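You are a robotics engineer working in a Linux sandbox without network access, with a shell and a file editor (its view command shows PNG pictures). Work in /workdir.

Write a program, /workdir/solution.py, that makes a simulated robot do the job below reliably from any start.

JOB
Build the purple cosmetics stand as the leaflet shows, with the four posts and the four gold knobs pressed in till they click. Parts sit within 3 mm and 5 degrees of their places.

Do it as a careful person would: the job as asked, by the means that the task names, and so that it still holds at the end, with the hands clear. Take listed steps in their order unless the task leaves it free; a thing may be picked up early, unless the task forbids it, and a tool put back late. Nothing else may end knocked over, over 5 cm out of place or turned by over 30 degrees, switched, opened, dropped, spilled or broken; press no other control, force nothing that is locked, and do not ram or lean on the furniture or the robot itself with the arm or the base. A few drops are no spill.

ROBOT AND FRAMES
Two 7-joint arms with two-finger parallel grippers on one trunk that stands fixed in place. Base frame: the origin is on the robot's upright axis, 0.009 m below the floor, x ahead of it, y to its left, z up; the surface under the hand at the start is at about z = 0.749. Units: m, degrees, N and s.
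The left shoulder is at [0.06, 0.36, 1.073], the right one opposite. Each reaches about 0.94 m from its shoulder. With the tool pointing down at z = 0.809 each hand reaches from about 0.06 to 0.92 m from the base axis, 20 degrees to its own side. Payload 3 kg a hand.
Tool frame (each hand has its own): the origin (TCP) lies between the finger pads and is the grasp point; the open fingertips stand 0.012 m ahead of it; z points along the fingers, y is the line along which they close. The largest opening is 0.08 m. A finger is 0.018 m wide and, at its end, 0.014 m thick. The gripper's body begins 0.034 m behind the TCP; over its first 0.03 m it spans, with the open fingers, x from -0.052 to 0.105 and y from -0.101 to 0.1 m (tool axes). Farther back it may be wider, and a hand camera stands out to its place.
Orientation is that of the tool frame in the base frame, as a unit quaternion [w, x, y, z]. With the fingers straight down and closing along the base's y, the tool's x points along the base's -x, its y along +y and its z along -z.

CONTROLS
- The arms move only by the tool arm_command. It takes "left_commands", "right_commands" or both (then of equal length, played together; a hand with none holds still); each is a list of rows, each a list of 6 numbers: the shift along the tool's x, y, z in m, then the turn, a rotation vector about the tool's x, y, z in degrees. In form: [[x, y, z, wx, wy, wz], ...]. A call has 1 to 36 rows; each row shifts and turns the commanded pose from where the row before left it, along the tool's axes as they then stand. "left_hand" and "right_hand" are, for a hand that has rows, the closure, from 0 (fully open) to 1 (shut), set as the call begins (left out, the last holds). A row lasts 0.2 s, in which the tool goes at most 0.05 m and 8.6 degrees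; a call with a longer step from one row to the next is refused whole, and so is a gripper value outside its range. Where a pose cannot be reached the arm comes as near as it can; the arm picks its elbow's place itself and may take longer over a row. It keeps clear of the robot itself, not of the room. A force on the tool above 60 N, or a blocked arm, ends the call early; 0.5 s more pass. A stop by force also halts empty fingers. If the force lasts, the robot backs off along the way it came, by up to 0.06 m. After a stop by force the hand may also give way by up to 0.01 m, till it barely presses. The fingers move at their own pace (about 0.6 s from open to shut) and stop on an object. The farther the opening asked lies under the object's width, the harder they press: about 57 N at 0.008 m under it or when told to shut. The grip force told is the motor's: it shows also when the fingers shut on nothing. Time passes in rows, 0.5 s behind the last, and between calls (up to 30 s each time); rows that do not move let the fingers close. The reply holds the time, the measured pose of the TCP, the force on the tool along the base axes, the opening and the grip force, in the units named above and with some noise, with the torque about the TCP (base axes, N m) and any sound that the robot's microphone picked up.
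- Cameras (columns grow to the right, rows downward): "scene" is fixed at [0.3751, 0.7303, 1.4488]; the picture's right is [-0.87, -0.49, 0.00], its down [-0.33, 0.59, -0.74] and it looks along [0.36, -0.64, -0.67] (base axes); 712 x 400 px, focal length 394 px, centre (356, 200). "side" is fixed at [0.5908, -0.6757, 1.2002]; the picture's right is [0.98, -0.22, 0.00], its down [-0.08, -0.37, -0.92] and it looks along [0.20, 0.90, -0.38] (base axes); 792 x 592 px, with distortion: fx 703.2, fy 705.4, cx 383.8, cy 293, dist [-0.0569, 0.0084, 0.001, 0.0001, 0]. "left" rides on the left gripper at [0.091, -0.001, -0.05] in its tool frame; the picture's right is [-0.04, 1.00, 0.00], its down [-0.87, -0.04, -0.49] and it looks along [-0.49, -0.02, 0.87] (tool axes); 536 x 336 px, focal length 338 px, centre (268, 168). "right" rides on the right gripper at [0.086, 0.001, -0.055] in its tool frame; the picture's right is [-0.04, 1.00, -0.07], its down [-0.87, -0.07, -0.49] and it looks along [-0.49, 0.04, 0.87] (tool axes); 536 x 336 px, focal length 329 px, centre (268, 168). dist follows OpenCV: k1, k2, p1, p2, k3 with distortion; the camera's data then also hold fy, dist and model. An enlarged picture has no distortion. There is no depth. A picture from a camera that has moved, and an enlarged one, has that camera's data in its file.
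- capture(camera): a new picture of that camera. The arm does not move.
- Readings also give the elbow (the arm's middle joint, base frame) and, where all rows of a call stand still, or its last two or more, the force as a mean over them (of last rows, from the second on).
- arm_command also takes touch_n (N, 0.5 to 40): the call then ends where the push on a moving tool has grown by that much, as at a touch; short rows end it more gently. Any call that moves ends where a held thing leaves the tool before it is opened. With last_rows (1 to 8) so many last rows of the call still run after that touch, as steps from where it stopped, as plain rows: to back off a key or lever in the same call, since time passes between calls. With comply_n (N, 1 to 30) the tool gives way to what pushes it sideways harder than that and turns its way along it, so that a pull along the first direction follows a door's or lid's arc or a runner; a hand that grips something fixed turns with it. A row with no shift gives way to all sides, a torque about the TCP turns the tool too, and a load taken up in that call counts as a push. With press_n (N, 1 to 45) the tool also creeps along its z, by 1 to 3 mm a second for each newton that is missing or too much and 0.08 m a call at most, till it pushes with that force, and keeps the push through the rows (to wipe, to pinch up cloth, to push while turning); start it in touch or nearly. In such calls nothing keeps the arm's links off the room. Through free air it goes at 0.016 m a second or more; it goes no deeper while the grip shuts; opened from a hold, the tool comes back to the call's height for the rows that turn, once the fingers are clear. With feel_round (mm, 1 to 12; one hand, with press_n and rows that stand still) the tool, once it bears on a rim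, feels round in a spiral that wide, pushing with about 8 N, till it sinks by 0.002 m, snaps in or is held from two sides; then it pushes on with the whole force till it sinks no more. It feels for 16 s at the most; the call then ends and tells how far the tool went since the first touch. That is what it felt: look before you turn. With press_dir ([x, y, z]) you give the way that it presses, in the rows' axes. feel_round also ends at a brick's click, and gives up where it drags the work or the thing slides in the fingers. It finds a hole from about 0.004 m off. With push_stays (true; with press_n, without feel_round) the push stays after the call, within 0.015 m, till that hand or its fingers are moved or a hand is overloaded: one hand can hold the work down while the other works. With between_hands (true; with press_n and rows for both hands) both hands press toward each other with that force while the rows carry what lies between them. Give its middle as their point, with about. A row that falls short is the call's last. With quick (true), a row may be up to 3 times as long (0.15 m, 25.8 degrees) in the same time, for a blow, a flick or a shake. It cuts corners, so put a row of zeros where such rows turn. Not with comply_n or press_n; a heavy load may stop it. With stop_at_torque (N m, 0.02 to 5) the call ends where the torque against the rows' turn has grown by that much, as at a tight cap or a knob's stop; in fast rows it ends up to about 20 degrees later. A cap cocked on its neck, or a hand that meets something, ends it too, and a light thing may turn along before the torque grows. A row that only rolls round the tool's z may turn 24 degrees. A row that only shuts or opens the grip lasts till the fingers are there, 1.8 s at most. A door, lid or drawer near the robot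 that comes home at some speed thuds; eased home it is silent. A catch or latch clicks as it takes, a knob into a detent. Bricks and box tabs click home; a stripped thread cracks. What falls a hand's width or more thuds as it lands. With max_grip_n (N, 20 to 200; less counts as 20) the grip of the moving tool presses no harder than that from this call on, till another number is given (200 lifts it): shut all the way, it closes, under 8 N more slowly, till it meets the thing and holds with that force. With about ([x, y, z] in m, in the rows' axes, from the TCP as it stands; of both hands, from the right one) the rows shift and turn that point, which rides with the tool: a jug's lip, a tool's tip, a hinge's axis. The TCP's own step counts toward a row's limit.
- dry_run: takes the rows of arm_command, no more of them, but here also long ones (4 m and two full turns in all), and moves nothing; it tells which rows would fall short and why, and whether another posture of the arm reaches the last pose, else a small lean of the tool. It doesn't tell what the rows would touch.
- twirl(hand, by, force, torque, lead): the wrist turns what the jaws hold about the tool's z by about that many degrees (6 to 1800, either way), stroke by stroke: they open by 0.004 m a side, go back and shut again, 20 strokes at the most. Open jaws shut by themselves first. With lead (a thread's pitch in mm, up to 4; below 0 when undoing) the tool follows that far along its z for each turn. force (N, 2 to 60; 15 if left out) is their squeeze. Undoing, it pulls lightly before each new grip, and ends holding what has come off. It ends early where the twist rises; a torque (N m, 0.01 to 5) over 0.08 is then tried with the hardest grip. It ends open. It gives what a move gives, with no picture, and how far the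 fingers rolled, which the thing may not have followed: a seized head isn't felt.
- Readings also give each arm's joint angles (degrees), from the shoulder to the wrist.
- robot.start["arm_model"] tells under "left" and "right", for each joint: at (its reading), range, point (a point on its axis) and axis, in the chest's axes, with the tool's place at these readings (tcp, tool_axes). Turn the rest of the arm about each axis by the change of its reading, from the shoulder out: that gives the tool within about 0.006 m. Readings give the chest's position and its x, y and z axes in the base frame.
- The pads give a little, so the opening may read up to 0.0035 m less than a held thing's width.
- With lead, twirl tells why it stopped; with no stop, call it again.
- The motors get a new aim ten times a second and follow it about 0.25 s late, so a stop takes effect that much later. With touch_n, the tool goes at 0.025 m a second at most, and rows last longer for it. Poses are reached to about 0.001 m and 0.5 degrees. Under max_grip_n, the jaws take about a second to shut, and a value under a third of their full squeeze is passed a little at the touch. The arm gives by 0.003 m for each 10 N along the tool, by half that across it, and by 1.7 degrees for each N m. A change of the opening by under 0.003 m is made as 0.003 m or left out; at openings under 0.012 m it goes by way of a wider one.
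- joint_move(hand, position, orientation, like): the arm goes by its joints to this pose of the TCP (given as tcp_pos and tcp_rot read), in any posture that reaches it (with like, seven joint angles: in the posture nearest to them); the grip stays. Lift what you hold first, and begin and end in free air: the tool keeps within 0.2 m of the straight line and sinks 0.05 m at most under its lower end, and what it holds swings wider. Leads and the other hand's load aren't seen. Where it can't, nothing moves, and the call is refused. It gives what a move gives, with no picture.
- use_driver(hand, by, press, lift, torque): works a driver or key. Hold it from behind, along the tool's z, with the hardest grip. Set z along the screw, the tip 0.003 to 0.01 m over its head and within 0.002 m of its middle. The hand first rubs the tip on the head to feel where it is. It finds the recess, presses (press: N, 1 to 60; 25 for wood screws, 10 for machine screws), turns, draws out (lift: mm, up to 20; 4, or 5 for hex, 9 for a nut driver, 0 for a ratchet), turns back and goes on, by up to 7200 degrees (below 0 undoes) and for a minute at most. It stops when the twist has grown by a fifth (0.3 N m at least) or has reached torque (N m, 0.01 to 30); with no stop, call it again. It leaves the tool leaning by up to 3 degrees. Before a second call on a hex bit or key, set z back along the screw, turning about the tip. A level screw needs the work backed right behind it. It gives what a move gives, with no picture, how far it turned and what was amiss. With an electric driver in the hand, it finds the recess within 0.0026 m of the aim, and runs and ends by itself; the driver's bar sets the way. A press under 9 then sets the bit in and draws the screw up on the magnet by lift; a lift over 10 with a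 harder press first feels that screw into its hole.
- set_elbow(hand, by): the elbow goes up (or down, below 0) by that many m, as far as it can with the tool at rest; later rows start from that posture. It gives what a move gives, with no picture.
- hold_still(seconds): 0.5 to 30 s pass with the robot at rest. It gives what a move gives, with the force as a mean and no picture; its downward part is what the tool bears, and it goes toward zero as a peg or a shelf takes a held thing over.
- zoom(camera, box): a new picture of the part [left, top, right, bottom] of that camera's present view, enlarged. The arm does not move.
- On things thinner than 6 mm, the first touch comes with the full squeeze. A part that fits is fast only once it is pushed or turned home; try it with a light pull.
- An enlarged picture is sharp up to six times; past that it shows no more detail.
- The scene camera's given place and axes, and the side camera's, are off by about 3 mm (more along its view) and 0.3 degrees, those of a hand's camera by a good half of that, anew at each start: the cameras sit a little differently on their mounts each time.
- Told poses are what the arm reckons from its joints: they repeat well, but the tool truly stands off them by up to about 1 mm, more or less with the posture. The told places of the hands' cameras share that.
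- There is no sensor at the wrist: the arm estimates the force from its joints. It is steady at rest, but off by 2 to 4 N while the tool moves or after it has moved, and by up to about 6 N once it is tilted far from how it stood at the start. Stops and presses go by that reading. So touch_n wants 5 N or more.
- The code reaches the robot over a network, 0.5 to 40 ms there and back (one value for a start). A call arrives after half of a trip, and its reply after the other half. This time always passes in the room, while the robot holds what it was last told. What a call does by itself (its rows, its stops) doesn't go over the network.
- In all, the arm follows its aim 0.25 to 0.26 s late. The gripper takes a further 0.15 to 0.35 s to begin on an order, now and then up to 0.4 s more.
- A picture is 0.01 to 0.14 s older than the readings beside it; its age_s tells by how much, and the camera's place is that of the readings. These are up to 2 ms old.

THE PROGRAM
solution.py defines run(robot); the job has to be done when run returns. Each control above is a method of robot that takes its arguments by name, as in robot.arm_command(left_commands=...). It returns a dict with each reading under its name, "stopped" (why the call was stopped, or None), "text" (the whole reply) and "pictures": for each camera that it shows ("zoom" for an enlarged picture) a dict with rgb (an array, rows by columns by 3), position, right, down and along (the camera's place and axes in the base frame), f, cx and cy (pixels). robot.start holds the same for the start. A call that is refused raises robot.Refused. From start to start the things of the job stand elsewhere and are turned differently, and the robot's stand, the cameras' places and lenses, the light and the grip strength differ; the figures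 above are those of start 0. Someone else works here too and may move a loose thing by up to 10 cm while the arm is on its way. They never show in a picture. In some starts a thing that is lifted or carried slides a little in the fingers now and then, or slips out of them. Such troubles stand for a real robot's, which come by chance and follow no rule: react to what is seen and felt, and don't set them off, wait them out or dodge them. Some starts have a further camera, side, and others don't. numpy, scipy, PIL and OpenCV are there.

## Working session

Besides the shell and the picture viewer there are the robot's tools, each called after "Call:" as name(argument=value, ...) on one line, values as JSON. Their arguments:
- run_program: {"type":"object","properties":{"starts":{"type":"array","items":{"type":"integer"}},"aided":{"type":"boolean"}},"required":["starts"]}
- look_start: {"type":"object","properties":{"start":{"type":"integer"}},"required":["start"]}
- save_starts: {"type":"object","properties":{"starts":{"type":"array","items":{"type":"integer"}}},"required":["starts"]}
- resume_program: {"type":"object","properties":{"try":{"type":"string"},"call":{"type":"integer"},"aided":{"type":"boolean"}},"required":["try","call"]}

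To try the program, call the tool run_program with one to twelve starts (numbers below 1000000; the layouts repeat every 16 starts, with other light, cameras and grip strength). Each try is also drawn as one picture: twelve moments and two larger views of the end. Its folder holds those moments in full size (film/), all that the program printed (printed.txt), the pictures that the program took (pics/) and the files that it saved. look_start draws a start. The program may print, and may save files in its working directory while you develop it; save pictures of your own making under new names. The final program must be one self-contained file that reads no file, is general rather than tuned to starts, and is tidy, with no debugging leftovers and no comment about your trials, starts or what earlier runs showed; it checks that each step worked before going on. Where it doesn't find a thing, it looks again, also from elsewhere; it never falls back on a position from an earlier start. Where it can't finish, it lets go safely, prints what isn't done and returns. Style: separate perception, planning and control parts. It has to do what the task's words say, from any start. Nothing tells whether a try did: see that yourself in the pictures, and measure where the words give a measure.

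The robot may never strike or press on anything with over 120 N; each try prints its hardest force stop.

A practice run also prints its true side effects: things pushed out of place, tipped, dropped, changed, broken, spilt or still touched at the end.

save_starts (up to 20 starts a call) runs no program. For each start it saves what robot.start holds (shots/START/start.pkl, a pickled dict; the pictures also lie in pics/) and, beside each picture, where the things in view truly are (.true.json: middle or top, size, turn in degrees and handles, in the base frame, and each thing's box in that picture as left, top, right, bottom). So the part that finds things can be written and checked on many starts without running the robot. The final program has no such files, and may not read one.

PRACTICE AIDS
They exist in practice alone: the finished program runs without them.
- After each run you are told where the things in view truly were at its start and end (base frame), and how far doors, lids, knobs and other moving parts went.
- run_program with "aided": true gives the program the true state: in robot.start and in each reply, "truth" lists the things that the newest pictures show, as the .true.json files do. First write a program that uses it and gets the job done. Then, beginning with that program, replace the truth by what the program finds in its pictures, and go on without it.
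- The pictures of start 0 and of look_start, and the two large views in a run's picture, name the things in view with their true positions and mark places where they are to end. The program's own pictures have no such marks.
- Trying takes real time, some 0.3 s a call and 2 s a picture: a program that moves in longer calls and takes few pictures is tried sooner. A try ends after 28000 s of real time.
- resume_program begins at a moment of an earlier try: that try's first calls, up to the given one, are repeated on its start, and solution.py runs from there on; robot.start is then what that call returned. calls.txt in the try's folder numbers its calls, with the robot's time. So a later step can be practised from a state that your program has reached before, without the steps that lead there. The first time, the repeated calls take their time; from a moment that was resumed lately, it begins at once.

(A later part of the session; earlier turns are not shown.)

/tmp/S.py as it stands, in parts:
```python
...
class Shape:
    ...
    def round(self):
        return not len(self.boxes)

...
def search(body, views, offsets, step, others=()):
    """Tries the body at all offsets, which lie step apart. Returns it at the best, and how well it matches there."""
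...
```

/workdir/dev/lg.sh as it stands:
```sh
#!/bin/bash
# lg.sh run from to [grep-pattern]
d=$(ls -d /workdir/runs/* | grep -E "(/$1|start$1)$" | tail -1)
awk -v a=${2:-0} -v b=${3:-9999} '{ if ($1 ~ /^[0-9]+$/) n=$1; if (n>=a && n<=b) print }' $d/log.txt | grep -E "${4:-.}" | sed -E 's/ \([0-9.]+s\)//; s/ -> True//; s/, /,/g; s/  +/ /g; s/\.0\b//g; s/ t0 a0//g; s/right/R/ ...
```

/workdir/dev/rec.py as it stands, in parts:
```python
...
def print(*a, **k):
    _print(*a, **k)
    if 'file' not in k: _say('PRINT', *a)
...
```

View /tmp/m.png

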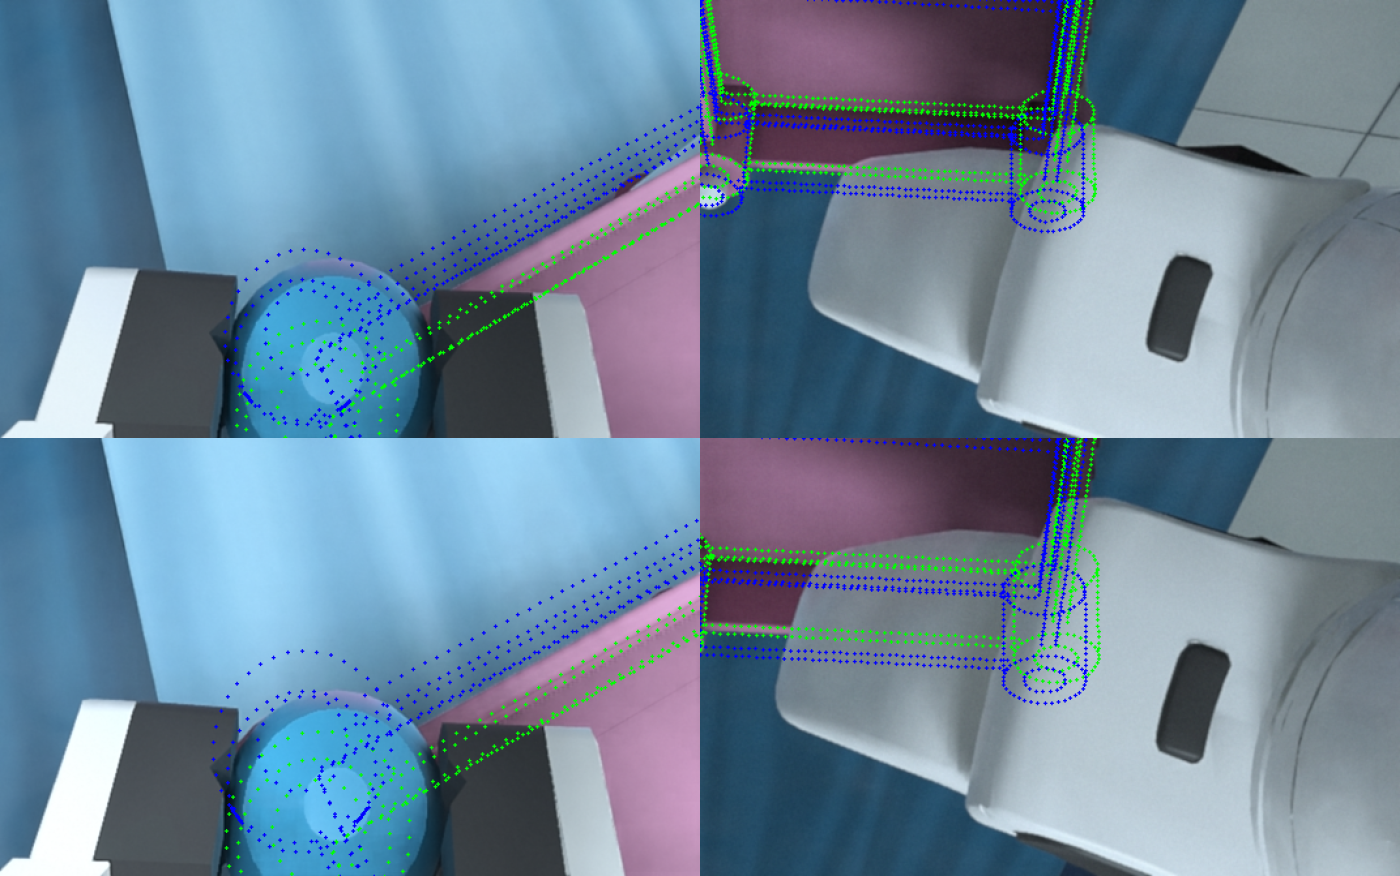

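```bash
cd /workdir; W=230 dev/lg.sh 045_start6411 392 562 'fit_closely|Drag|drag|PRINT|stopped|track knob|find_stand' | cut -c1-230 | head -40; grep -h -B8 'first touch' runs/0[2-4]*/printed.txt | grep -E 'insert|first touch' | sed -E 's/.*insert/insert/; s/.*hand\): (.{28}).*first touch.: (\[[^]]*\]).*/\1 \2/' | cut -c1-90 | paste - - | head -50
```

```text
 397 777 #79 find_stand -> Scene(bottom shelf@[703.2,-48.3,761.3] t0 a-87.9 seated[0,1,2,3,4,5] home[0,1,2,3,4,5]
 403 797.7 #83 fit_closely knob@[667.3,26.1,876.2] t0 a-128.3 board@[770.8,-56.8,739.2] t0 a-92.7 -> Fit(q0.78 n[177,206] knob@[666.3,26.4,877.8] t89.7 a-11.7)
 406 808.5 #88 track knob@[706.7,-353.4,744] -> Fit(q0.83 n[239] knob@[706.8,-352.2,744] t0 a-105.9)
 435 866 . arm_command R [0.645,0.0428,0.9185] F [-1.3,-2,2.2] w 0.0194 62.2 {'stopped': 'stopped in row 9 (R hand): the force on the tool changed by as muc'}
 452 888.7 #99 track knob@[890.7,-268.8,757.5] -> Fit(q0.77 n[220] knob@[891.1,-267.9,757.5] t0 a-162.3)
 500 962.8 #111 plan_drag knob@[666.3,26.4,877.8] t89.7 a-11.7 -> Drag(L op0 P[665.3,24.4,900.3] l0 y-45 by [-1,-20,0])
 500 962.8 drag Drag(L op0 P[665.3,24.4,900.3] l0 y-45 by [-1,-20,0])
 503 969.2 #112 track knob@[666.3,26.4,877.8] t89.7 a-11.7 -> Fit(q0.73 n[102] knob@[656.5,32.7,877.8] t89.7 a-11.8)
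 503 969.2 PRINT Setback: the knob is not where it was.
 514 995.2 #113 find_stand -> Scene(bottom shelf@[693.1,-40.8,761.3] t0 a-86.5 seated[0,1,2,3,4,5,6,7] home[0,1,2,3,4,5,6,7]
 519 1014.2 #117 fit_closely knob@[657.5,31.7,877] t0 a-100.6 board@[770.8,-56.9,739.2] t0 a-92.7 -> Fit(q0.79 n[215,212] knob@[657.3,32.3,877.9] t89.5 a-11.8)
 519 1014.2 #121 plan_drag knob@[657.3,32.3,877.9] t89.5 a-11.8 -> Drag(R op0 P[657.1,24.9,902.3] l15 y165 by [-1,-20,0])
 519 1014.2 drag Drag(R op0 P[657.1,24.9,902.3] l15 y165 by [-1,-20,0])
 524 1035.1 #122 track knob@[657.3,32.3,877.9] t89.5 a-11.8 -> Fit(q0.75 n[224] knob@[656.7,32.6,877.9] t89.5 a-12)
 541 1074.8 #123 find_stand -> Scene(bottom shelf@[693.7,-40.7,761.3] t0 a-86.4 seated[0,1,2,3,4,5,6,7] home[0,1,2,3,4,5,6,7]
 545 1091 #127 fit_closely knob@[655.3,18.5,877.6] t0 a-21.8 board@[770.9,-56.5,739.2] t0 a-92.7 -> Fit(q0.46 n[238,232] knob@[654.1,21.6,874.9] t153.8 a81.1)
 550 1108.3 #128 fit_closely knob@[655.3,18.5,877.6] t0 a-21.8 board@[770.9,-56.5,739.2] t0 a-92.7 -> Fit(q0.77 n[202,213,228,234] knob@[655.1,19.7,877.8] t89.6 a-10.8)
 550 1108.3 #132 plan_drag knob@[655.1,19.7,877.8] t89.6 a-10.8 -> None
 550 1108.3 PRINT Setback: no hand can take a knob as it lies.
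 560 1141.2 #133 find_stand -> Scene(bottom shelf@[693.2,-40.5,761.3] t0 a-86.4 seated[0,1,2,3,4,5,6,7] home[0,1,2,3,4,5,6,7]
 560 1141.2 #140 plan_drag knob@[655.1,19.7,877.8] t89.6 a-10.8 -> None
 560 1141.2 PRINT Setback: no hand can take a knob as it lies.
```

```bash
cd /workdir; cat dev/lg.sh; ls runs/045_start6411 | grep -v '^v[0-9]'; python - <<'E'
import glob,re
for f in sorted(glob.glob('runs/0[2-4]*/log.txt')):
    L=open(f).read().split('\n'); ins=None
    for i,l in enumerate(L):
        if ' insert ' in l: ins=l
        if 'first touch' in l:
            m=re.search(r"hand\): (.{22}).*first touch.: (\[[^]]*\])",l)
            nxt=next((x for x in L[i:] if 'refine Fit' in x or 'PRINT' in x),'')
            q=re.search(r'q0\.\d+|PRINT.*',nxt)
            print(f[5:19],ins.split()[0],' '.join(ins.split()[-3:]),m and m.group(1),m and m.group(2),q and q.group(0))
E
```

```text
#!/bin/bash
# lg.sh run from to [grep-pattern]
d=$(ls -d /workdir/runs/* | grep -E "(/$1|start$1)$" | tail -1)
awk -v a=${2:-0} -v b=${3:-9999} '{ if ($1 ~ /^[0-9]+$/) n=$1; if (n>=a && n<=b) print }' $d/log.txt | grep -E "${4:-.}" | sed -E 's/ \([0-9.]+s\)//; s/ -> True//; s/, /,/g; s/  +/ /g; s/\.0\b//g; s/ t0 a0//g; s/right/R/g; s/left/L/g; s/\{.[RL] hand out of reach[^}]*\}/OOR/' | cut -c1-${W:-200}
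calls.txt
events.pkl
film
film.png
log.txt
pics
printed.txt
solution.py
022_start12/lo 240 l14.9 y58.9 6 it sank and bears agai [0.0004, -0.0001, -0.0058] q0.78
023_start0/log 236 l0.1 y75.6 1 it sank and bears agai [-0.0005, 0.0004, -0.0133] q0.86
023_start0/log 302 l31.4 y106.1 0 it sank and bears agai [0.0003, 0.0, -0.0008] q0.82
023_start3/log 503 l0.5 y94.0 7 None None q0.77
024_start1/log 243 l60.4 y90.4 5 it sank and bears agai [0.0004, 0.0001, -0.0073] q0.74
025_start1/log 91 l58.7 y113.6 5 it sank and bears agai [0.0002, 0.0004, -0.0074] q0.84
026_start2/log 137 l15.0 y22.2 1 None None q0.87
026_start8/log 363 l0.3 y69.3 6 None None q0.71
027_start10/lo 78 l0.1 y85.5 3 None None q0.82
027_start14/lo 185 l0.2 y76.7 1 None None PRINT Setback: the stand is not where it was.
027_start15/lo 170 l0.3 y77.2 0 None None q0.88
027_start7/log 291 l14.5 y-75.0 8 it sank and bears agai [0.0001, -0.0001, -0.0056] q0.72
035_start1601/ 315 l60.0 y136.6 5 None None PRINT Setback: the knob does not go onto its seat.
035_start1601/ 344 l61.2 y126.1 5 None None PRINT Setback: the knob does not go onto its seat.
035_start1601/ 427 l60.1 y100.0 6 None None PRINT Setback: the knob does not go onto its seat.
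035_start1601/ 458 l60.0 y144.9 5 None None PRINT Setback: the knob does not go onto its seat.
035_start1601/ 486 l59.9 y87.6 6 None None PRINT Setback: the knob does not go onto its seat.
035_start1601/ 525 l60.1 y-38.1 7 None None PRINT Setback: the knob does not go onto its seat.
036_start1610/ 80 l0.1 y85.2 3 None None q0.84
037_start3202/ 109 l0.3 y66.9 0 it sank and bears agai [0.0003, -0.0002, -0.0007] q0.90
037_start3204/ 112 l0.1 y76.9 3 None None q0.90
037_start3206/ 178 l14.7 y58.1 3 None None PRINT Setback: the post does not go onto its seat.
037_start3207/ 341 l14.4 y-74.4 8 it sank and bears agai [-0.0012, 0.0006, -0.007] q0.65
044_start4806/ 414 l59.9 y-122.2 8 it sank and bears agai [-0.0013, 0.001, -0.0088] q0.85
044_start4807/ 365 l15.1 y45.7 6 it sank and bears agai [0.0008, 0.0, -0.0055] q0.83
044_start4812/ 251 l15.2 y58.6 6 it sank and bears agai [-0.0002, -0.0004, -0.0068] q0.78
044_start4815/ 186 l0.2 y70.1 1 it sank and bears agai [0.0004, -0.0001, -0.0007] q0.85
045_start6402/ 106 l0.2 y67.2 0 it sank and bears agai [-0.0002, 0.0001, -0.0009] q0.87
045_start6411/ 366 l60.0 y-114.6 7 it sank and bears agai [0.0032, -0.0044, -0.0098] q0.44
```

```bash
cd /workdir; W=330 dev/lg.sh 044_start4815 180 206 | cut -c1-330; W=330 dev/lg.sh 037_start3204 109 120 | cut -c1-400; W=230 dev/lg.sh 045_start6411 380 500 'track top|find_stand|insert|press_home|snap' | cut -c1-200
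```

```text
 180 393 #43 track bottom shelf@[662,-72.1,768.9] t0 a77.6 -> Fit(q0.69 n[159,116] bottom shelf@[662.4,-72.5,769.1] t0 a77.6)
 180 393 #44 fit_in_hand post@[588.4,-149.9,913.3] t0.4 a1.3 P[588.7,-150.3,963.3] l0.4 y70.1 -> Fit(q0.89 n[175,109] post@[589.4,-150.7,914.5] t0.3 a-59.3)
 184 400 lower R P[588.3,-150.1,919.5] l0.4 y70 -> -0.0000
 186 400 #45 track bottom shelf@[662.4,-72.5,768.9] t0 a77.6 -> Fit(q0.74 n[130,138] bottom shelf@[661.9,-72,768.9] t0 a77.6)
 186 400 #46 fit_in_hand post@[590.2,-151.1,870.8] t0.2 a163.2 P[589.2,-150.5,919.5] l0.3 y70 -> Fit(q0.90 n[185,115] post@[590,-150.9,869.9] t0.2 a121.3)
 186 400 -> P[588,-149.9,891.2] l0.2 y70.1
 186 400 insert R P[588,-149.9,891.2] l0.2 y70.1 1
 191 406.4 . arm_command R [0.5877,-0.1499,0.905] F [0,-2.1,0.2] w 0.0106 39.5 {'stopped': 'stopped in row 7 (R hand): the force on the tool changed by as muc'}
 191 406.4 lower R P[588,-149.9,891.2] l0.2 y70.1 -> 0.0138
 193 408.7 . arm_command R [0.5879,-0.1497,0.9047] F [-0.5,-2.7,0] w 0.0106 39.9 {'stopped': 'stopped in row 4 (R hand): the force on the tool changed by as muc'}
 193 408.7 lower R P[588,-149.9,891.2] l0.2 y70.1 -> 0.0135
 194 411 . arm_command R [0.5886,-0.1501,0.8913] F [-0.88,-1.58,4.36] w 0.0106 39.9 {'stopped': 'stopped in row 3 (R hand): it sank and bears again,or is held fro','the R tool went since the first touch': [0.0004,-0.0001,-0.0007],'heard': 'snap'}
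 194 411 feel_for_hole R -> None
 196 413.9 check_seat R 1
 198 413.9 #47 track bottom shelf@[661.9,-72,768.9] t0 a77.6 -> Fit(q0.81 n[134,122] bottom shelf@[662.7,-71.8,768.9] t0 a77.7)
 198 413.9 #48 refine Fit(q0.85 n[240,179] post@[589.3,-150.2,841.8] t0.2 a-171.1) off [-0.3 -0.1 0.2] scale 0.9820
 198 413.9 #49 plan_transfer post@[792.4,-241,825.9] -> Transfer(c0.10 R post@[792.4,-241,825.9] hold[0,0,122.6] pitch0 op27 grasp P[792.4,-241,875.8] l0 y75 goal [736,6,769] seat 3)
 198 413.9 fetch Transfer(c0.10 R post@[792.4,-241,825.9] hold[0,0,122.6] pitch0 op27 grasp P[792.4,-241,875.8] l0 y75 goal [736,6,769] seat 3)
 200 418.8 travel R P[792.4,-241,935.8] l0 y75
 201 418.8 #50 track post@[792.4,-241,825.9] -> Fit(q0.86 n[270] post@[791.7,-240.2,825.9] t0 a154.6)
 202 420.4 travel R P[791.7,-240.2,875.8] l0 y75
 206 428 lower R P[791.7,-240.2,875.8] l0 y75 -> -0.0003
 109 288.6 lower R P[633.8,-35.4,922.9] l0.2 y76.9 -> 0.0001
 111 290.3 travel L P[651.9,117.5,1020.3] l32.3 y-106.9
 112 290.3 #24 track bottom shelf@[671.3,59.4,775.1] t0 a-80.6 -> Fit(q0.73 n[193,188] bottom shelf@[671.1,59.9,775.3] t0 a-80.6)
 112 290.3 #25 fit_in_hand post@[633.8,-37.1,874.2] t0.4 a130.3 P[633.6,-35.5,922.9] l0.4 y76.9 -> Fit(q0.92 n[196,126] post@[633.4,-36.2,873.9] t0.3 a145.6)
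 112 290.3 -> P[634,-35.6,894.2] l0.1 y76.9
 112 290.3 insert R P[634,-35.6,894.2] l0.1 y76.9 3
 117 296.8 . arm_command R [0.6347,-0.0357,0.9069] F [0,-0.1,0.3] w 0.0101 34.9 {'stopped': 'stopped in row 9 (R hand): the force on the tool changed by as muc'}
 117 296.8 lower R P[634,-35.6,894.2] l0.1 y76.9 -> 0.0127
 386 749.2 #77 track top shelf@[706.3,-52,878.9] t0 a-84.4 -> Fit(q0.77 n[88,0,109,96] top shelf@[707.4,-41.9,879.3] t0 a-84.7)
 397 777 #79 find_stand -> Scene(bottom shelf@[703.2,-48.3,761.3] t0 a-87.9 seated[0,1,2,3,4,5] home[0,1,2,3,4,5]
 421 845.2 #89 track top shelf@[703.2,-48.3,878.9] t0 a-87.9 -> Fit(q0.75 n[188,137,167] top shelf@[703,-47,879.5] t0 a-87.6)
 430 858.8 #91 track top shelf@[703,-47,878.9] t0 a-87.6 -> Fit(q0.76 n[212,92,186] top shelf@[702.9,-47.2,879.3] t0 a-87.6)
 430 858.8 insert R P[644.7,41.8,911.7] l0.3 y77.3 7
 444 876.2 . arm_command R [0.6451,0.0429,0.9116] F [-0.64,-1.54,32.1] w 0.0198 62.6 {'heard': 'snap'}
 449 880.3 #93 track top shelf@[702.9,-47.2,878.9] t0 a-87.6 -> Fit(q0.72 n[191,182] top shelf@[691.6,-38.7,879.1] t0 a-86.7)
 464 910.7 #100 track top shelf@[691.6,-38.7,878.9] t0 a-86.7 -> Fit(q0.79 n[224,181] top shelf@[692.8,-38.1,879.2] t0 a-86.5)
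 470 916.2 #102 track top shelf@[692.8,-38.1,878.9] t0 a-86.5 -> Fit(q0.82 n[213,122] top shelf@[692.4,-38.7,879.1] t0 a-86.6)
 470 916.2 insert R P[740.6,54.9,913.9] l30.3 y85.4 6
 482 928.9 #104 track top shelf@[692.4,-38.7,878.9] t0 a-86.6 -> Fit(q0.77 n[141,97] top shelf@[692.4,-38.1,879.3] t0 a-86.5)
 482 928.9 press_home 6
 495 954 . arm_command L [0.7415,0.0547,0.9312] F [-1.74,1.81,26.61] w 0 44.5 {'heard': 'snap'}
 500 962.8 #106 track top shelf@[692.4,-38.1,878.9] t0 a-86.5 -> Fit(q0.77 n[76,131] top shelf@[692.2,-37.7,879] t0 a-86.5)
```

```bash
cd /workdir; W=200 dev/lg.sh 045_start6411 430 449 | cut -c1-170; cat dev/rec.py | head -120
```

```text
 430 858.8 #91 track top shelf@[703,-47,878.9] t0 a-87.6 -> Fit(q0.76 n[212,92,186] top shelf@[702.9,-47.2,879.3] t0 a-87.6)
 430 858.8 #92 fit_in_hand knob@[645.5,41.2,929.2] t0.2 a142.6 P[644.8,41.9,934.7] l0 y77.3 -> Fit(q0.59 n[53,44,62] knob@[645.5,40.9,929.3] t0.3 a152.2)
 430 858.8 -> P[644.7,41.8,911.7] l0.3 y77.3
 430 858.8 insert R P[644.7,41.8,911.7] l0.3 y77.3 7
 435 866 . arm_command R [0.645,0.0428,0.9185] F [-1.3,-2,2.2] w 0.0194 62.2 {'stopped': 'stopped in row 9 (R hand): the force on the tool changed by as muc'}
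 435 866 lower R P[644.7,41.8,911.7] l0.3 y77.3 -> 0.0068
 435 866 press R 50 0.9097
 436 867.2 . arm_command R [0.6442,0.0423,0.9158] F [-0.67,-1.4,2.85] w 0.0198 61.8 
 437 868.3 . arm_command R [0.6455,0.0423,0.913] F [-0.1,-0.91,2.27] w 0.0198 61.7 
 438 869.4 . arm_command R [0.6452,0.0433,0.913] F [0.06,-2.94,7.17] w 0.0198 62.3 
 439 870.6 . arm_command R [0.6452,0.0432,0.913] F [-0.68,-0.95,11.8] w 0.0198 62.1 
 440 871.7 . arm_command R [0.6455,0.0434,0.9129] F [-1.8,-3.38,17.63] w 0.0198 61.7 
 441 872.8 . arm_command R [0.6455,0.0431,0.9129] F [0.32,-2.74,22.15] w 0.0198 62.1 
 442 874 . arm_command R [0.6457,0.0432,0.9128] F [-1.33,-4.46,26.24] w 0.0198 62.3 
 443 875.1 . arm_command R [0.6456,0.0433,0.9127] F [-0.49,-4.88,30.58] w 0.0198 62.1 
 444 876.2 . arm_command R [0.6451,0.0429,0.9116] F [-0.64,-1.54,32.1] w 0.0198 62.6 {'heard': 'snap'}
 445 877.6 . arm_command R [0.6445,0.0425,0.9117] F [0.8,-1.8,1.4] w 0.0198 61.5 
 447 880.3 check_seat R 7
 449 880.3 #93 track top shelf@[702.9,-47.2,878.9] t0 a-87.6 -> Fit(q0.72 n[191,182] top shelf@[691.6,-38.7,879.1] t0 a-86.7)
 449 880.3 #94 refine Fit(q0.75 n[166,171] knob@[633.2,48.3,906.1] t0.2 a-71.4) off [ 0.5 -0.1 0. ] scale 0.9639
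 449 880.3 #95 plan_transfer knob@[666.3,26.4,877.8] t89.7 a-11.7 -> None
 449 880.3 #97 plan_transfer knob@[666.3,26.4,877.8] t89.7 a-11.7 -> None
 449 880.3 #96 plan_relay knob@[666.3,26.4,877.8] t89.7 a-11.7 -> None
 449 880.3 #98 plan_transfer knob@[890.7,-268.8,757.5] -> Transfer(c1.03 R knob@[890.7,-268.8,757.5] hold[0,0,18] pitch30 op37 grasp P[890.7,-268.8,763.9] l30 y45 goal [7
 449 880.3 fetch Transfer(c1.03 R knob@[890.7,-268.8,757.5] hold[0,0,18] pitch30 op37 grasp P[890.7,-268.8,763.9] l30 y45 goal [740,55,894] seat 6)


# ---------------------------------------------------------------- development recorder
import pickle as _pk, time as _tm, traceback as _tb
np.set_printoptions(precision=4, suppress=True, linewidth=200)
_LOG = open('log.txt', 'w'); _EV = []; _DEPTH = [0]; _B = []; _N = [0]; _PIC = {}
DROPS = globals().get('DROPS', {})
def _say(*a):
    print('%4d %6.1f' % (_N[0], _B[0].link.readings['t'] if _B else 0), '  ' * _DEPTH[0], *a, file=_LOG, flush=True)
def _desc(x):
    if isinstance(x, Fit): return 'Fit(q%.2f n%s %s)' % (x.quality, [len(e.local) for e in x.edges], _desc(x.body))
    if isinstance(x, Body): return '%s@%s t%.1f a%.1f' % (x.shape.name, (x.centre * 1000).round(1).tolist(), x.tilt / DEG, bearing(x.axis if x.shape.round else x.pose[:3, 0]) / DEG)
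    if isinstance(x, Arm): return x.side
    if isinstance(x, Drag): return 'Drag(%s op%.0f %s by %s)' % (x.arm.side, x.opening * 1000, _desc(x.start), (x.move * 1000).round().tolist())
    if isinstance(x, Transfer): return 'Transfer(c%.2f %s %s hold%s pitch%.0f op%.0f grasp %s goal %s seat %s)' % (x.cost, x.arm.side, _desc(x.part), (origin(x.hold.pose) * 1000).round(1).tolist(), lean_of(x.hold.pose) / DEG, x.hold.opening * 1000, _desc(x.grasp), (origin(x.goal.pose) * 1000).round().tolist(), x.goal.seat)
    if isinstance(x, Scene): return 'Scene(%s seated%s home%s\n' % (_desc(x.bottom), sorted(x.seated), sorted(x.home)) + ''.join(' ' * 24 + _desc(b) + '\n' for b in x.loose) + ' ' * 24 + ')'
    if isinstance(x, np.ndarray) and x.shape == (4, 4): return 'P%s l%.1f y%.1f' % ((origin(x) * 1000).round(1).tolist(), lean_of(x) / DEG, bearing(-x[:3, 0]) / DEG)
    if isinstance(x, list) and x and isinstance(x[0], Body) and x[0].shape is not RINGS and len(x) < 9 and x[0].shape.round: return ' '.join(str((b.centre * 1000).round().astype(int).tolist()) for b in x)
    if isinstance(x, (float, np.floating)): return '%.4f' % x
    if isinstance(x, (int, bool, str, np.bool_)) or x is None: return str(x)
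    return ''
def _pack(x):
    if isinstance(x, View):
        if id(x.rgb) not in _PIC: _PIC[id(x.rgb)] = (len(_PIC), x.rgb); cv2.imwrite('v%03d.png' % (len(_PIC) - 1), x.rgb[..., ::-1])
        return ('View', x.source, _PIC[id(x.rgb)][0], x.pose, x.f, x.middle, _pack(x.screens), x.cast)
    if isinstance(x, Shape): return ('Shape', x.name, round(x.boxes[1, 1, 0] * 2000) if x.name in ('hand', 'fingers') else 0)
    if isinstance(x, Body): return ('Body', _pack(x.shape), x.pose, x.scale)
    if isinstance(x, Scene): return ('Scene', _pack(x.board), _pack(x.bottom), _pack(x.loose), set(x.seated), set(x.home), _pack(x.leaflet))
    if isinstance(x, Goal): return ('Goal', x.pose, x.cost, x.seat)
    if isinstance(x, Arm): return ('Arm', x.side, x.pose, x.opening, _pack(x.load), x.mount)
    if isinstance(x, (list, tuple)): return [_pack(y) for y in x]
    return x
def _wrap(owner, name, keep=False, enter=False):
    f = owner[name] if isinstance(owner, dict) else getattr(owner, name)
    def g(*a, **k):
        tag = name
        if keep: _EV.append((name, _pack(a), {n: _pack(v) for n, v in k.items()})); tag = '#%d %s' % (len(_EV) - 1, name)
        args = ' '.join(filter(None, [_desc(x) for x in a if not isinstance(x, Scene)]))
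        if enter: _say(tag, args)
        _DEPTH[0] += 1; t0 = _tm.process_time()
        try: r = f(*a, **k)
        finally: _DEPTH[0] -= 1
        if not enter: _say(tag, args, '->', _desc(r), '(%.1fs)' % (_tm.process_time() - t0))
        elif _desc(r) not in ('', 'None'): _say('  ->', _desc(r))
        return r
    owner.__setitem__(name, g) if isinstance(owner, dict) else setattr(owner, name, g)
for _n in 'find_stand standing_posts fallen_posts likely_knobs track fit_in_hand fit_closely fit_on_seat plan_transfer plan_relay plan_drag building_sites find_board find_leaflet'.split():
    if _n in globals(): _wrap(globals(), _n, keep=True)
for _n in 'survey inspect fetch deliver set_down line_up insert check_seat press_home prepare_site drag put_aside let_go stand_clear'.split():
    if hasattr(Builder, _n): _wrap(Builder, _n, enter=True)
_wrap(Builder, 'travel'); _wrap(Arm, 'lower'); _wrap(Arm, 'press', enter=True); _wrap(Arm, 'feel_for_hole')
_refine = refine
def refine(*a, **k):
    import sys
    if sys._getframe(1).f_code.co_name not in ('check_seat', 'get_bearings', 'calibrate'): return _refine(*a, **k)
    _EV.append(('refine', _pack(a), {n: _pack(v) for n, v in k.items()})); r = _refine(*a, **k)
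    _say('#%d refine' % (len(_EV) - 1), _desc(r), 'off', ((r.body.centre - a[0].centre) * 1000).round(1), 'scale %.4f' % r.body.scale); return r
_call = Link.call
def _logged(self, name, **k):
    _N[0] += 1
    r = _call(self, name, **k)
    side = k.get('hand') or ('left' if 'left_commands' in k else 'right')
    extra = {a: (b[:70] if isinstance(b, str) else b) for a, b in r.items() if b is not None and (a in ('stopped', 'heard') or 'reach' in a or 'went' in a or 'clear' in a)}
    caller = [f.name for f in _tb.extract_stack()]
    if extra or 'press' in caller or 'max_grip_n' in k or name in ('set_elbow', 'joint_move'):
        R = self.readings
        _say('.', name, side, R[side + '_tcp_pos'], 'F', r.get(side + '_mean force', R[side + '_wrist_force']), 'w', R[side + '_gripper_width'], R[side + '_grasp_force'], R[side + '_joint angles'] if name != 'arm_command' else '', extra or '')
    return r
Link.call = _logged
_travel = Builder.travel; _COUNT = Counter()
def _dropping(self, arm, goal, *a, **k):
    if arm.load and id(self.transfer) not in _COUNT:
        _COUNT[id(self.transfer)] = self.transfer; name = arm.load.shape.name; _COUNT[name] += 1
        share = DROPS.get((name, _COUNT[name]))
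        if share is not None:
            w = arm.kinematics.way(np.array([arm.pose, goal]))
            _travel(self, arm, tool_pose(w[0] + share * (w[1] - w[0]))); _say('TEST DROP')
            arm.command([STILL] * 3, **{arm.side + '_hand': 0.5}); arm.grip()
    return _travel(self, arm, goal, *a, **k)
Builder.travel = _dropping
_print = print
def print(*a, **k):
    _print(*a, **k)
    if 'file' not in k: _say('PRINT', *a)
def _resumed(robot):
    d = _pk.loads(RESUME); now = dict(robot.start); robot.start = {**d['start'], **now}
    b = Builder(robot)
    def un(x):
        if isinstance(x, tuple) and x[0] == 'Body': return Body(next(v for v in globals().values() if isinstance(v, Shape) and v.name == x[1][1]), x[2], x[3])
        return [un(y) for y in x] if isinstance(x, list) else x
    for arm, packed in zip(b.arms, d['arms']):
        R = b.link.readings; b.link.readings = d['start']
        chest = shift(R['chest position']); chest[:3, :3] = np.transpose(R['chest axes'])
        arm.kinematics = Kinematics(R['arm_model'][arm.side], chest, arm.pose); b.link.readings = R
        arm.mount_error = inverse(arm.told_mount) @ packed[5]; arm.cast = d['casts'][arm.side]
    robot.start = d['start']
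    p = [un(y) for y in d['scene'][1:]]; b.scene = Scene(p[0], p[5], *p[1:5]); b.in_doubt = False; b.site_ready = True
    b.link.clicks = len(b.scene.home - {TOP_SEAT}); b.clicked = set(b.scene.home); b.confirmed = [p for p in b.scene.loose if p.shape is KNOB]
    exec(d['code'], globals(), {'b': b})
    return b
def run(robot):
    try:
        _B.append(_resumed(robot) if 'RESUME' in globals() else Builder(robot)); _B[0].build()
    finally:
        _pk.dump(dict(events=_EV, start={k: v for k, v in robot.start.items() if k != 'pictures'}), open('events.pkl', 'wb'))
        _say('cpu', _tm.process_time())
```

```bash
cd /workdir; python - <<'E'
import glob,re,numpy as np
n=0
for f in sorted(glob.glob('runs/0[34]*/log.txt')):
    if f<'runs/036': continue
    L=open(f).read().split('\n'); last=''
    for i,l in enumerate(L):
        if re.search(r' (insert|press_home|line_up|drag) ',l): last=l
        m=re.search(r'track (top|bottom) shelf@(\[[^]]*\]) t\S+ a(\S+) -> Fit\((\S+) .* shelf@(\[[^]]*\]) t\S+ a(\S+)\)',l)
        if m:
            n+=1; d=np.array(eval(m.group(5)))-eval(m.group(2))
            if np.hypot(*d[:2])>4: print(f[5:19],l.split()[0],m.group(1),d.round(1)[:2],round(float(m.group(6))-float(m.group(3)),1),m.group(4),' '.join(last.split()[2:4]+last.split()[-3:]))
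print(n)
E
sed -n '445,449p' runs/045_start6411/calls.txt
```

```text
036_start1610/ 100 bottom [2.  3.5] -1.6 q0.65 insert right l0.1 y85.2 3
036_start1611/ 361 top [-5.5  1.9] 0.1 q0.72 insert right l15.1 y65.3 5
036_start1612/ 287 top [-5.9  4. ] 0.0 q0.73 insert right l14.3 y59.2 6
036_start1612/ 305 top [ 5.6 -4.5] -0.1 q0.65 line_up right 563.3 line_up right
037_start3202/ 414 top [-2.6  4.1] 1.4 q0.75 insert right l15.6 y22.4 6
037_start3206/ 488 top [-5.6 -9.8] 0.0 q0.51 press_home 8 921.7 press_home 8
037_start3209/ 389 top [-4.9  0.2] -1.4 q0.76 insert right l0.5 y70.8 5
037_start3210/ 210 top [-4.1  3.7] -0.5 q0.24 insert right l15.2 y48.0 2
044_start4811/ 468 top [-7.3  2.5] 0.1 q0.70 insert right l14.7 y66.1 5
045_start6411/ 386 top [ 1.1 10.1] -0.3 q0.77 insert left l60.0 y-114.6 7
045_start6411/ 449 top [-11.3   8.5] 0.9 q0.72 insert right l0.3 y77.3 7
1286
445 877.6 s arm_command
446 878.7 s arm_command
447 880.3 s arm_command
448 880.3 s zoom
449 880.5 s zoom
```

```bash
cd /workdir; cat > solution.py <<'E'
import numpy as np, cv2
def run(robot):
    ims=[]
    def show(tag):
        r=robot.capture(camera='left'); r2=robot.capture(camera='right')
        ims.append(np.hstack([r['pictures']['left']['rgb'],r2['pictures']['right']['rgb']]))
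        print(tag,r['t'],r['right_tcp_pos'],r['right_gripper_width'],r['right_wrist_force'])
        for t in r['truth']:
            if 'shelf' in str(t.get('name',t)): print('   ',{k:v for k,v in t.items() if k not in('box','size','handles')})
    show('before')
    r=robot.arm_command(right_commands=[[0]*6],right_hand=1-0.0372/0.08); print(r['text'][-200:])
    show('opened')
    for k in range(2):
        robot.arm_command(right_commands=[[0,0,-0.005,0,0,0]]*3)
        show('up')
    cv2.imwrite('seq.png',np.vstack(ims)[...,::-1])
E
```

```text
(no output)
```

Call:
resume_program(try="045_start6411", call=445, aided=true)

```text
start 6411: the program crashed; ended at 878 s after 2 calls; force stops 0; side effects: cr knob4 is still touched; picture: runs/046_start6411/film.png
truly, at the start (base frame, m): bottom shelf middle [0.784, -0.051, 0.761], turned -135.0 degrees; top shelf middle [0.753, 0.211, 0.761], turned 47.0 degrees; stand post middle [0.759, -0.187, 0.817], turned 77.0 degrees; stand post middle [0.859, -0.195, 0.817], turned -126.0 degrees; stand post middle [0.761, -0.277, 0.817], turned 60.0 degrees; stand post middle [0.854, -0.264, 0.817], turned -64.0 degrees; post knob middle [0.611, -0.233, 0.757], turned -154.0 degrees; post knob middle [0.891, -0.267, 0.757], turned -71.0 degrees; post knob middle [0.628, -0.068, 0.757], turned 153.0 degrees; post knob middle [0.707, -0.352, 0.744], turned 87.0 degrees; stand board middle [0.771, -0.054, 0.745], turned -93.0 degrees; perfume box middle [0.784, -0.642, 0.751], turned -116.0 degrees
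truly, at the end (base frame, m): bottom shelf middle [0.702, -0.046, 0.761], turned 92.0 degrees; top shelf middle [0.702, -0.046, 0.879], turned 92.0 degrees; stand post middle [0.759, -0.135, 0.833], turned 75.0 degrees; stand post middle [0.65, -0.138, 0.833], turned -48.0 degrees; stand post middle [0.645, 0.044, 0.833], turned 88.0 degrees; stand post middle [0.753, 0.047, 0.833], turned -47.0 degrees; post knob middle [0.759, -0.135, 0.907], turned 148.0 degrees; post knob middle [0.891, -0.267, 0.757], turned -71.0 degrees; post knob middle [0.666, 0.028, 0.878], turned 78.0 degrees; post knob middle [0.645, 0.044, 0.907], turned 77.0 degrees; stand board middle [0.771, -0.054, 0.745], turned -93.0 degrees; stand leaflet middle [1.063, -0.034, 0.865], turned -99.0 degrees
Traceback (most recent call last):
  File "solution.py", line 10, in run
    show('before')
    ~~~~^^^^^^^^^^
  File "solution.py", line 7, in show
    print(tag,r['t'],r['right_tcp_pos'],r['right_gripper_width'],r['right_wrist_force'])
              ~^^^^^
KeyError: 't'
```

```bash
cd /workdir; sed -i "s/print(tag,r\['t'\].*/print(tag)/" solution.py
```

```text
(no output)
```

Call:
resume_program(try="045_start6411", call=445, aided=true)

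```text
start 6411: the program ran to its end; ended at 881 s after 11 calls; force stops 0; side effects: none; picture: runs/047_start6411/film.png
truly, at the start (base frame, m): bottom shelf middle [0.784, -0.051, 0.761], turned -135.0 degrees; top shelf middle [0.753, 0.211, 0.761], turned 47.0 degrees; stand post middle [0.759, -0.187, 0.817], turned 77.0 degrees; stand post middle [0.859, -0.195, 0.817], turned -126.0 degrees; stand post middle [0.761, -0.277, 0.817], turned 60.0 degrees; stand post middle [0.854, -0.264, 0.817], turned -64.0 degrees; post knob middle [0.611, -0.233, 0.757], turned -154.0 degrees; post knob middle [0.891, -0.267, 0.757], turned -71.0 degrees; post knob middle [0.628, -0.068, 0.757], turned 153.0 degrees; post knob middle [0.707, -0.352, 0.744], turned 87.0 degrees; stand board middle [0.771, -0.054, 0.745], turned -93.0 degrees; perfume box middle [0.784, -0.642, 0.751], turned -116.0 degrees
truly, at the end (base frame, m): bottom shelf middle [0.697, -0.04, 0.761], turned 91.0 degrees; top shelf middle [0.697, -0.04, 0.879], turned 91.0 degrees; stand post middle [0.754, -0.13, 0.833], turned 75.0 degrees; stand post middle [0.645, -0.132, 0.833], turned -48.0 degrees; stand post middle [0.641, 0.05, 0.833], turned 88.0 degrees; stand post middle [0.749, 0.052, 0.833], turned -48.0 degrees; post knob middle [0.754, -0.13, 0.907], turned 148.0 degrees; post knob middle [0.891, -0.267, 0.757], turned -71.0 degrees; post knob middle [0.662, 0.034, 0.878], turned 77.0 degrees; post knob middle [0.641, 0.05, 0.907], turned 76.0 degrees; stand board middle [0.771, -0.054, 0.745], turned -93.0 degrees; stand leaflet middle [1.063, -0.034, 0.865], turned -99.0 degrees
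before
    {'name': 'bottom shelf', 'centre': [0.702, -0.046, 0.761], 'yaw': 92.0, 'tilt': 0, 'foot_top_z': [0.746, 0.777]}
    {'name': 'top shelf', 'centre': [0.702, -0.046, 0.879], 'yaw': 92.0, 'tilt': 0, 'foot_top_z': [0.864, 0.895]}
t_elbow: [0.2902, -0.2361, 1.269]
right joints allow a turn about the tool's z of: [170.0, -190.0]
chest position: [0.0, 0.0001, 1.0732]
chest axes: [[1.0, 0.0, 0.0], [0.0, 1.0, 0.0], [0.0, 0.0, 1.0]]
opened
    {'name': 'bottom shelf', 'centre': [0.694, -0.043, 0.761], 'yaw': 93.0, 'tilt': 0, 'foot_top_z': [0.746, 0.777]}
    {'name': 'top shelf', 'centre': [0.694, -0.042, 0.879], 'yaw': 93.0, 'tilt': 0, 'foot_top_z': [0.864, 0.895]}
up
    {'name': 'bottom shelf', 'centre': [0.697, -0.04, 0.761], 'yaw': 91.0, 'tilt': 0, 'foot_top_z': [0.746, 0.777]}
    {'name': 'top shelf', 'centre': [0.697, -0.04, 0.879], 'yaw': 91.0, 'tilt': 0, 'foot_top_z': [0.864, 0.895]}
up
    {'name': 'bottom shelf', 'centre': [0.697, -0.04, 0.761], 'yaw': 91.0, 'tilt': 0, 'foot_top_z': [0.746, 0.777]}
    {'name': 'top shelf', 'centre': [0.697, -0.04, 0.879], 'yaw': 91.0, 'tilt': 0, 'foot_top_z': [0.864, 0.895]}
```

View /workdir/runs/047_start6411/seq.png

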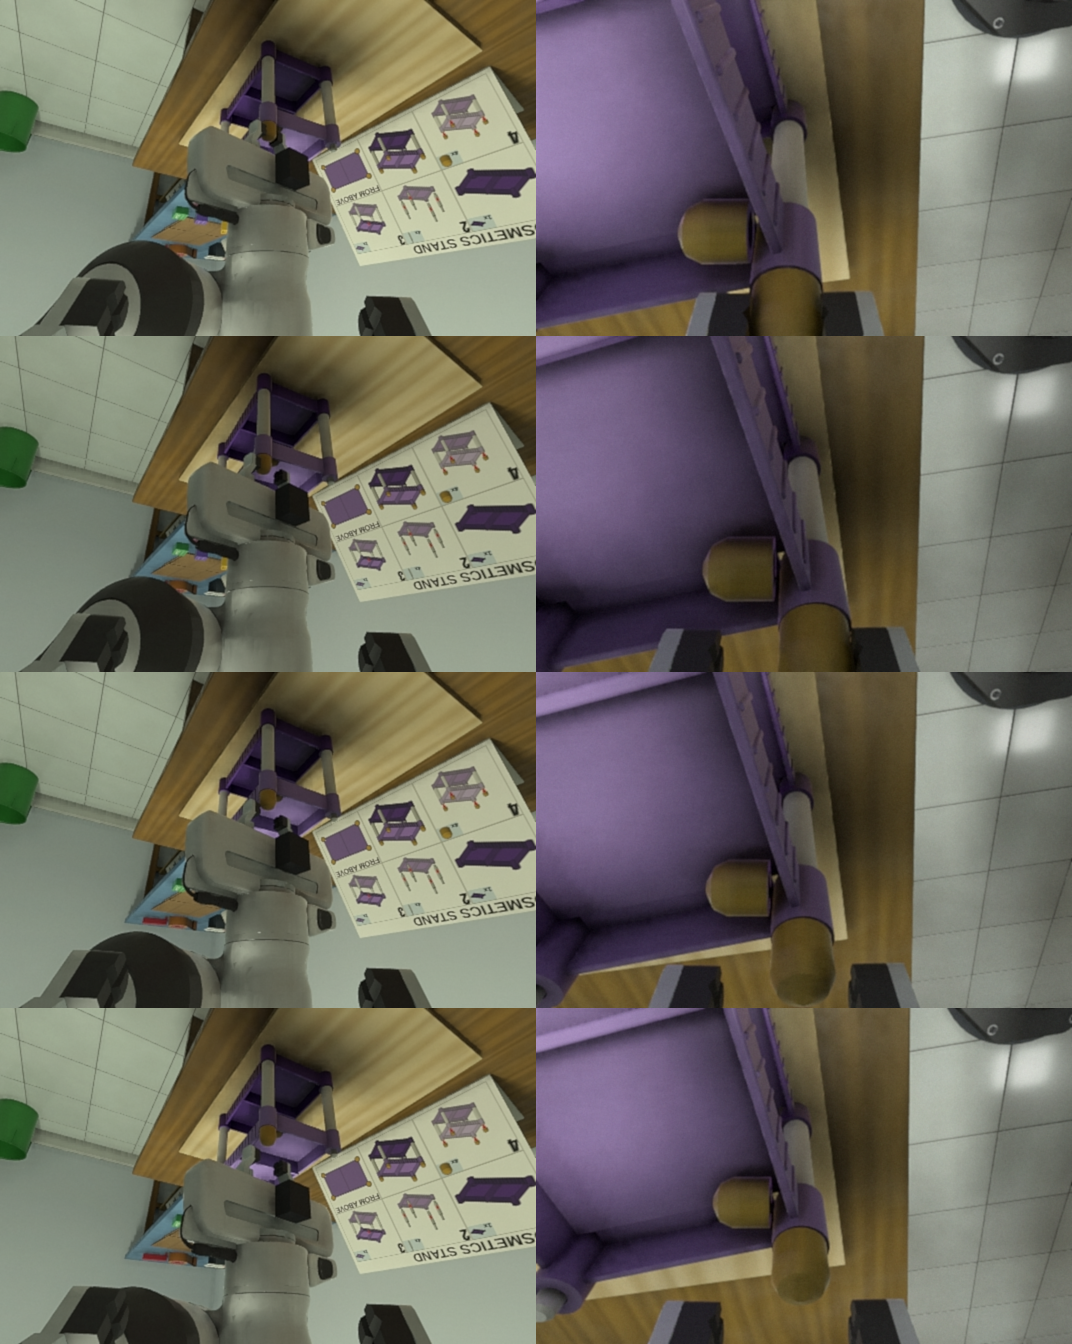

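```bash
cd /workdir; python - <<'E'
import glob,re,numpy as np
from collections import defaultdict
T=defaultdict(list)
for f in sorted(glob.glob('runs/0[34]*/log.txt')):
    if f<'runs/036': continue
    L=open(f).read().split('\n'); tr=None; pitch=None
    for i,l in enumerate(L):
        if re.search(r'\d +insert ',l):
            fh=next(j for j in range(i,0,-1) if 'fit_in_hand' in L[j]); shape=L[fh].split('fit_in_hand ')[1][:4]
            m=re.search(r'n(\[[^]]*\])',L[fh-1]) if 'track' in L[fh-1] else None
            n=eval(m.group(1)) if m else [0]
            lean=round(float(l.split()[-3][1:])/15)*15
            end=next((j for j in range(i,len(L)) if 'check_seat' in L[j] or 'PRINT' in L[j]),len(L))
            left=next((float(x.split('-> ')[1].split()[0]) for x in L[i:end] if ' lower ' in x),0)
            T[shape,lean,'own0' if n[0]<30 else 'own+','blind' if not m else ''].append(left>{'post':.0112,'knob':.007,'top ':.029}[shape])
for k in sorted(T): print(k,len(T[k]),'rim',sum(T[k]))
E
```

```text
('knob', 0, 'own+', '') 50 rim 3
('knob', 15, 'own+', '') 92 rim 5
('knob', 30, 'own+', '') 11 rim 0
('knob', 45, 'own+', '') 6 rim 0
('knob', 60, 'own+', '') 7 rim 0
('knob', 60, 'own0', 'blind') 5 rim 3
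('post', 0, 'own+', '') 110 rim 13
('post', 15, 'own+', '') 48 rim 3
('post', 30, 'own+', '') 12 rim 0
('post', 30, 'own0', '') 5 rim 0
('post', 60, 'own+', '') 2 rim 0
('top ', 0, 'own+', '') 23 rim 0
('top ', 0, 'own0', '') 10 rim 0
('top ', 15, 'own+', '') 5 rim 0
('top ', 15, 'own0', '') 3 rim 0
('top ', 30, 'own+', '') 3 rim 0
```

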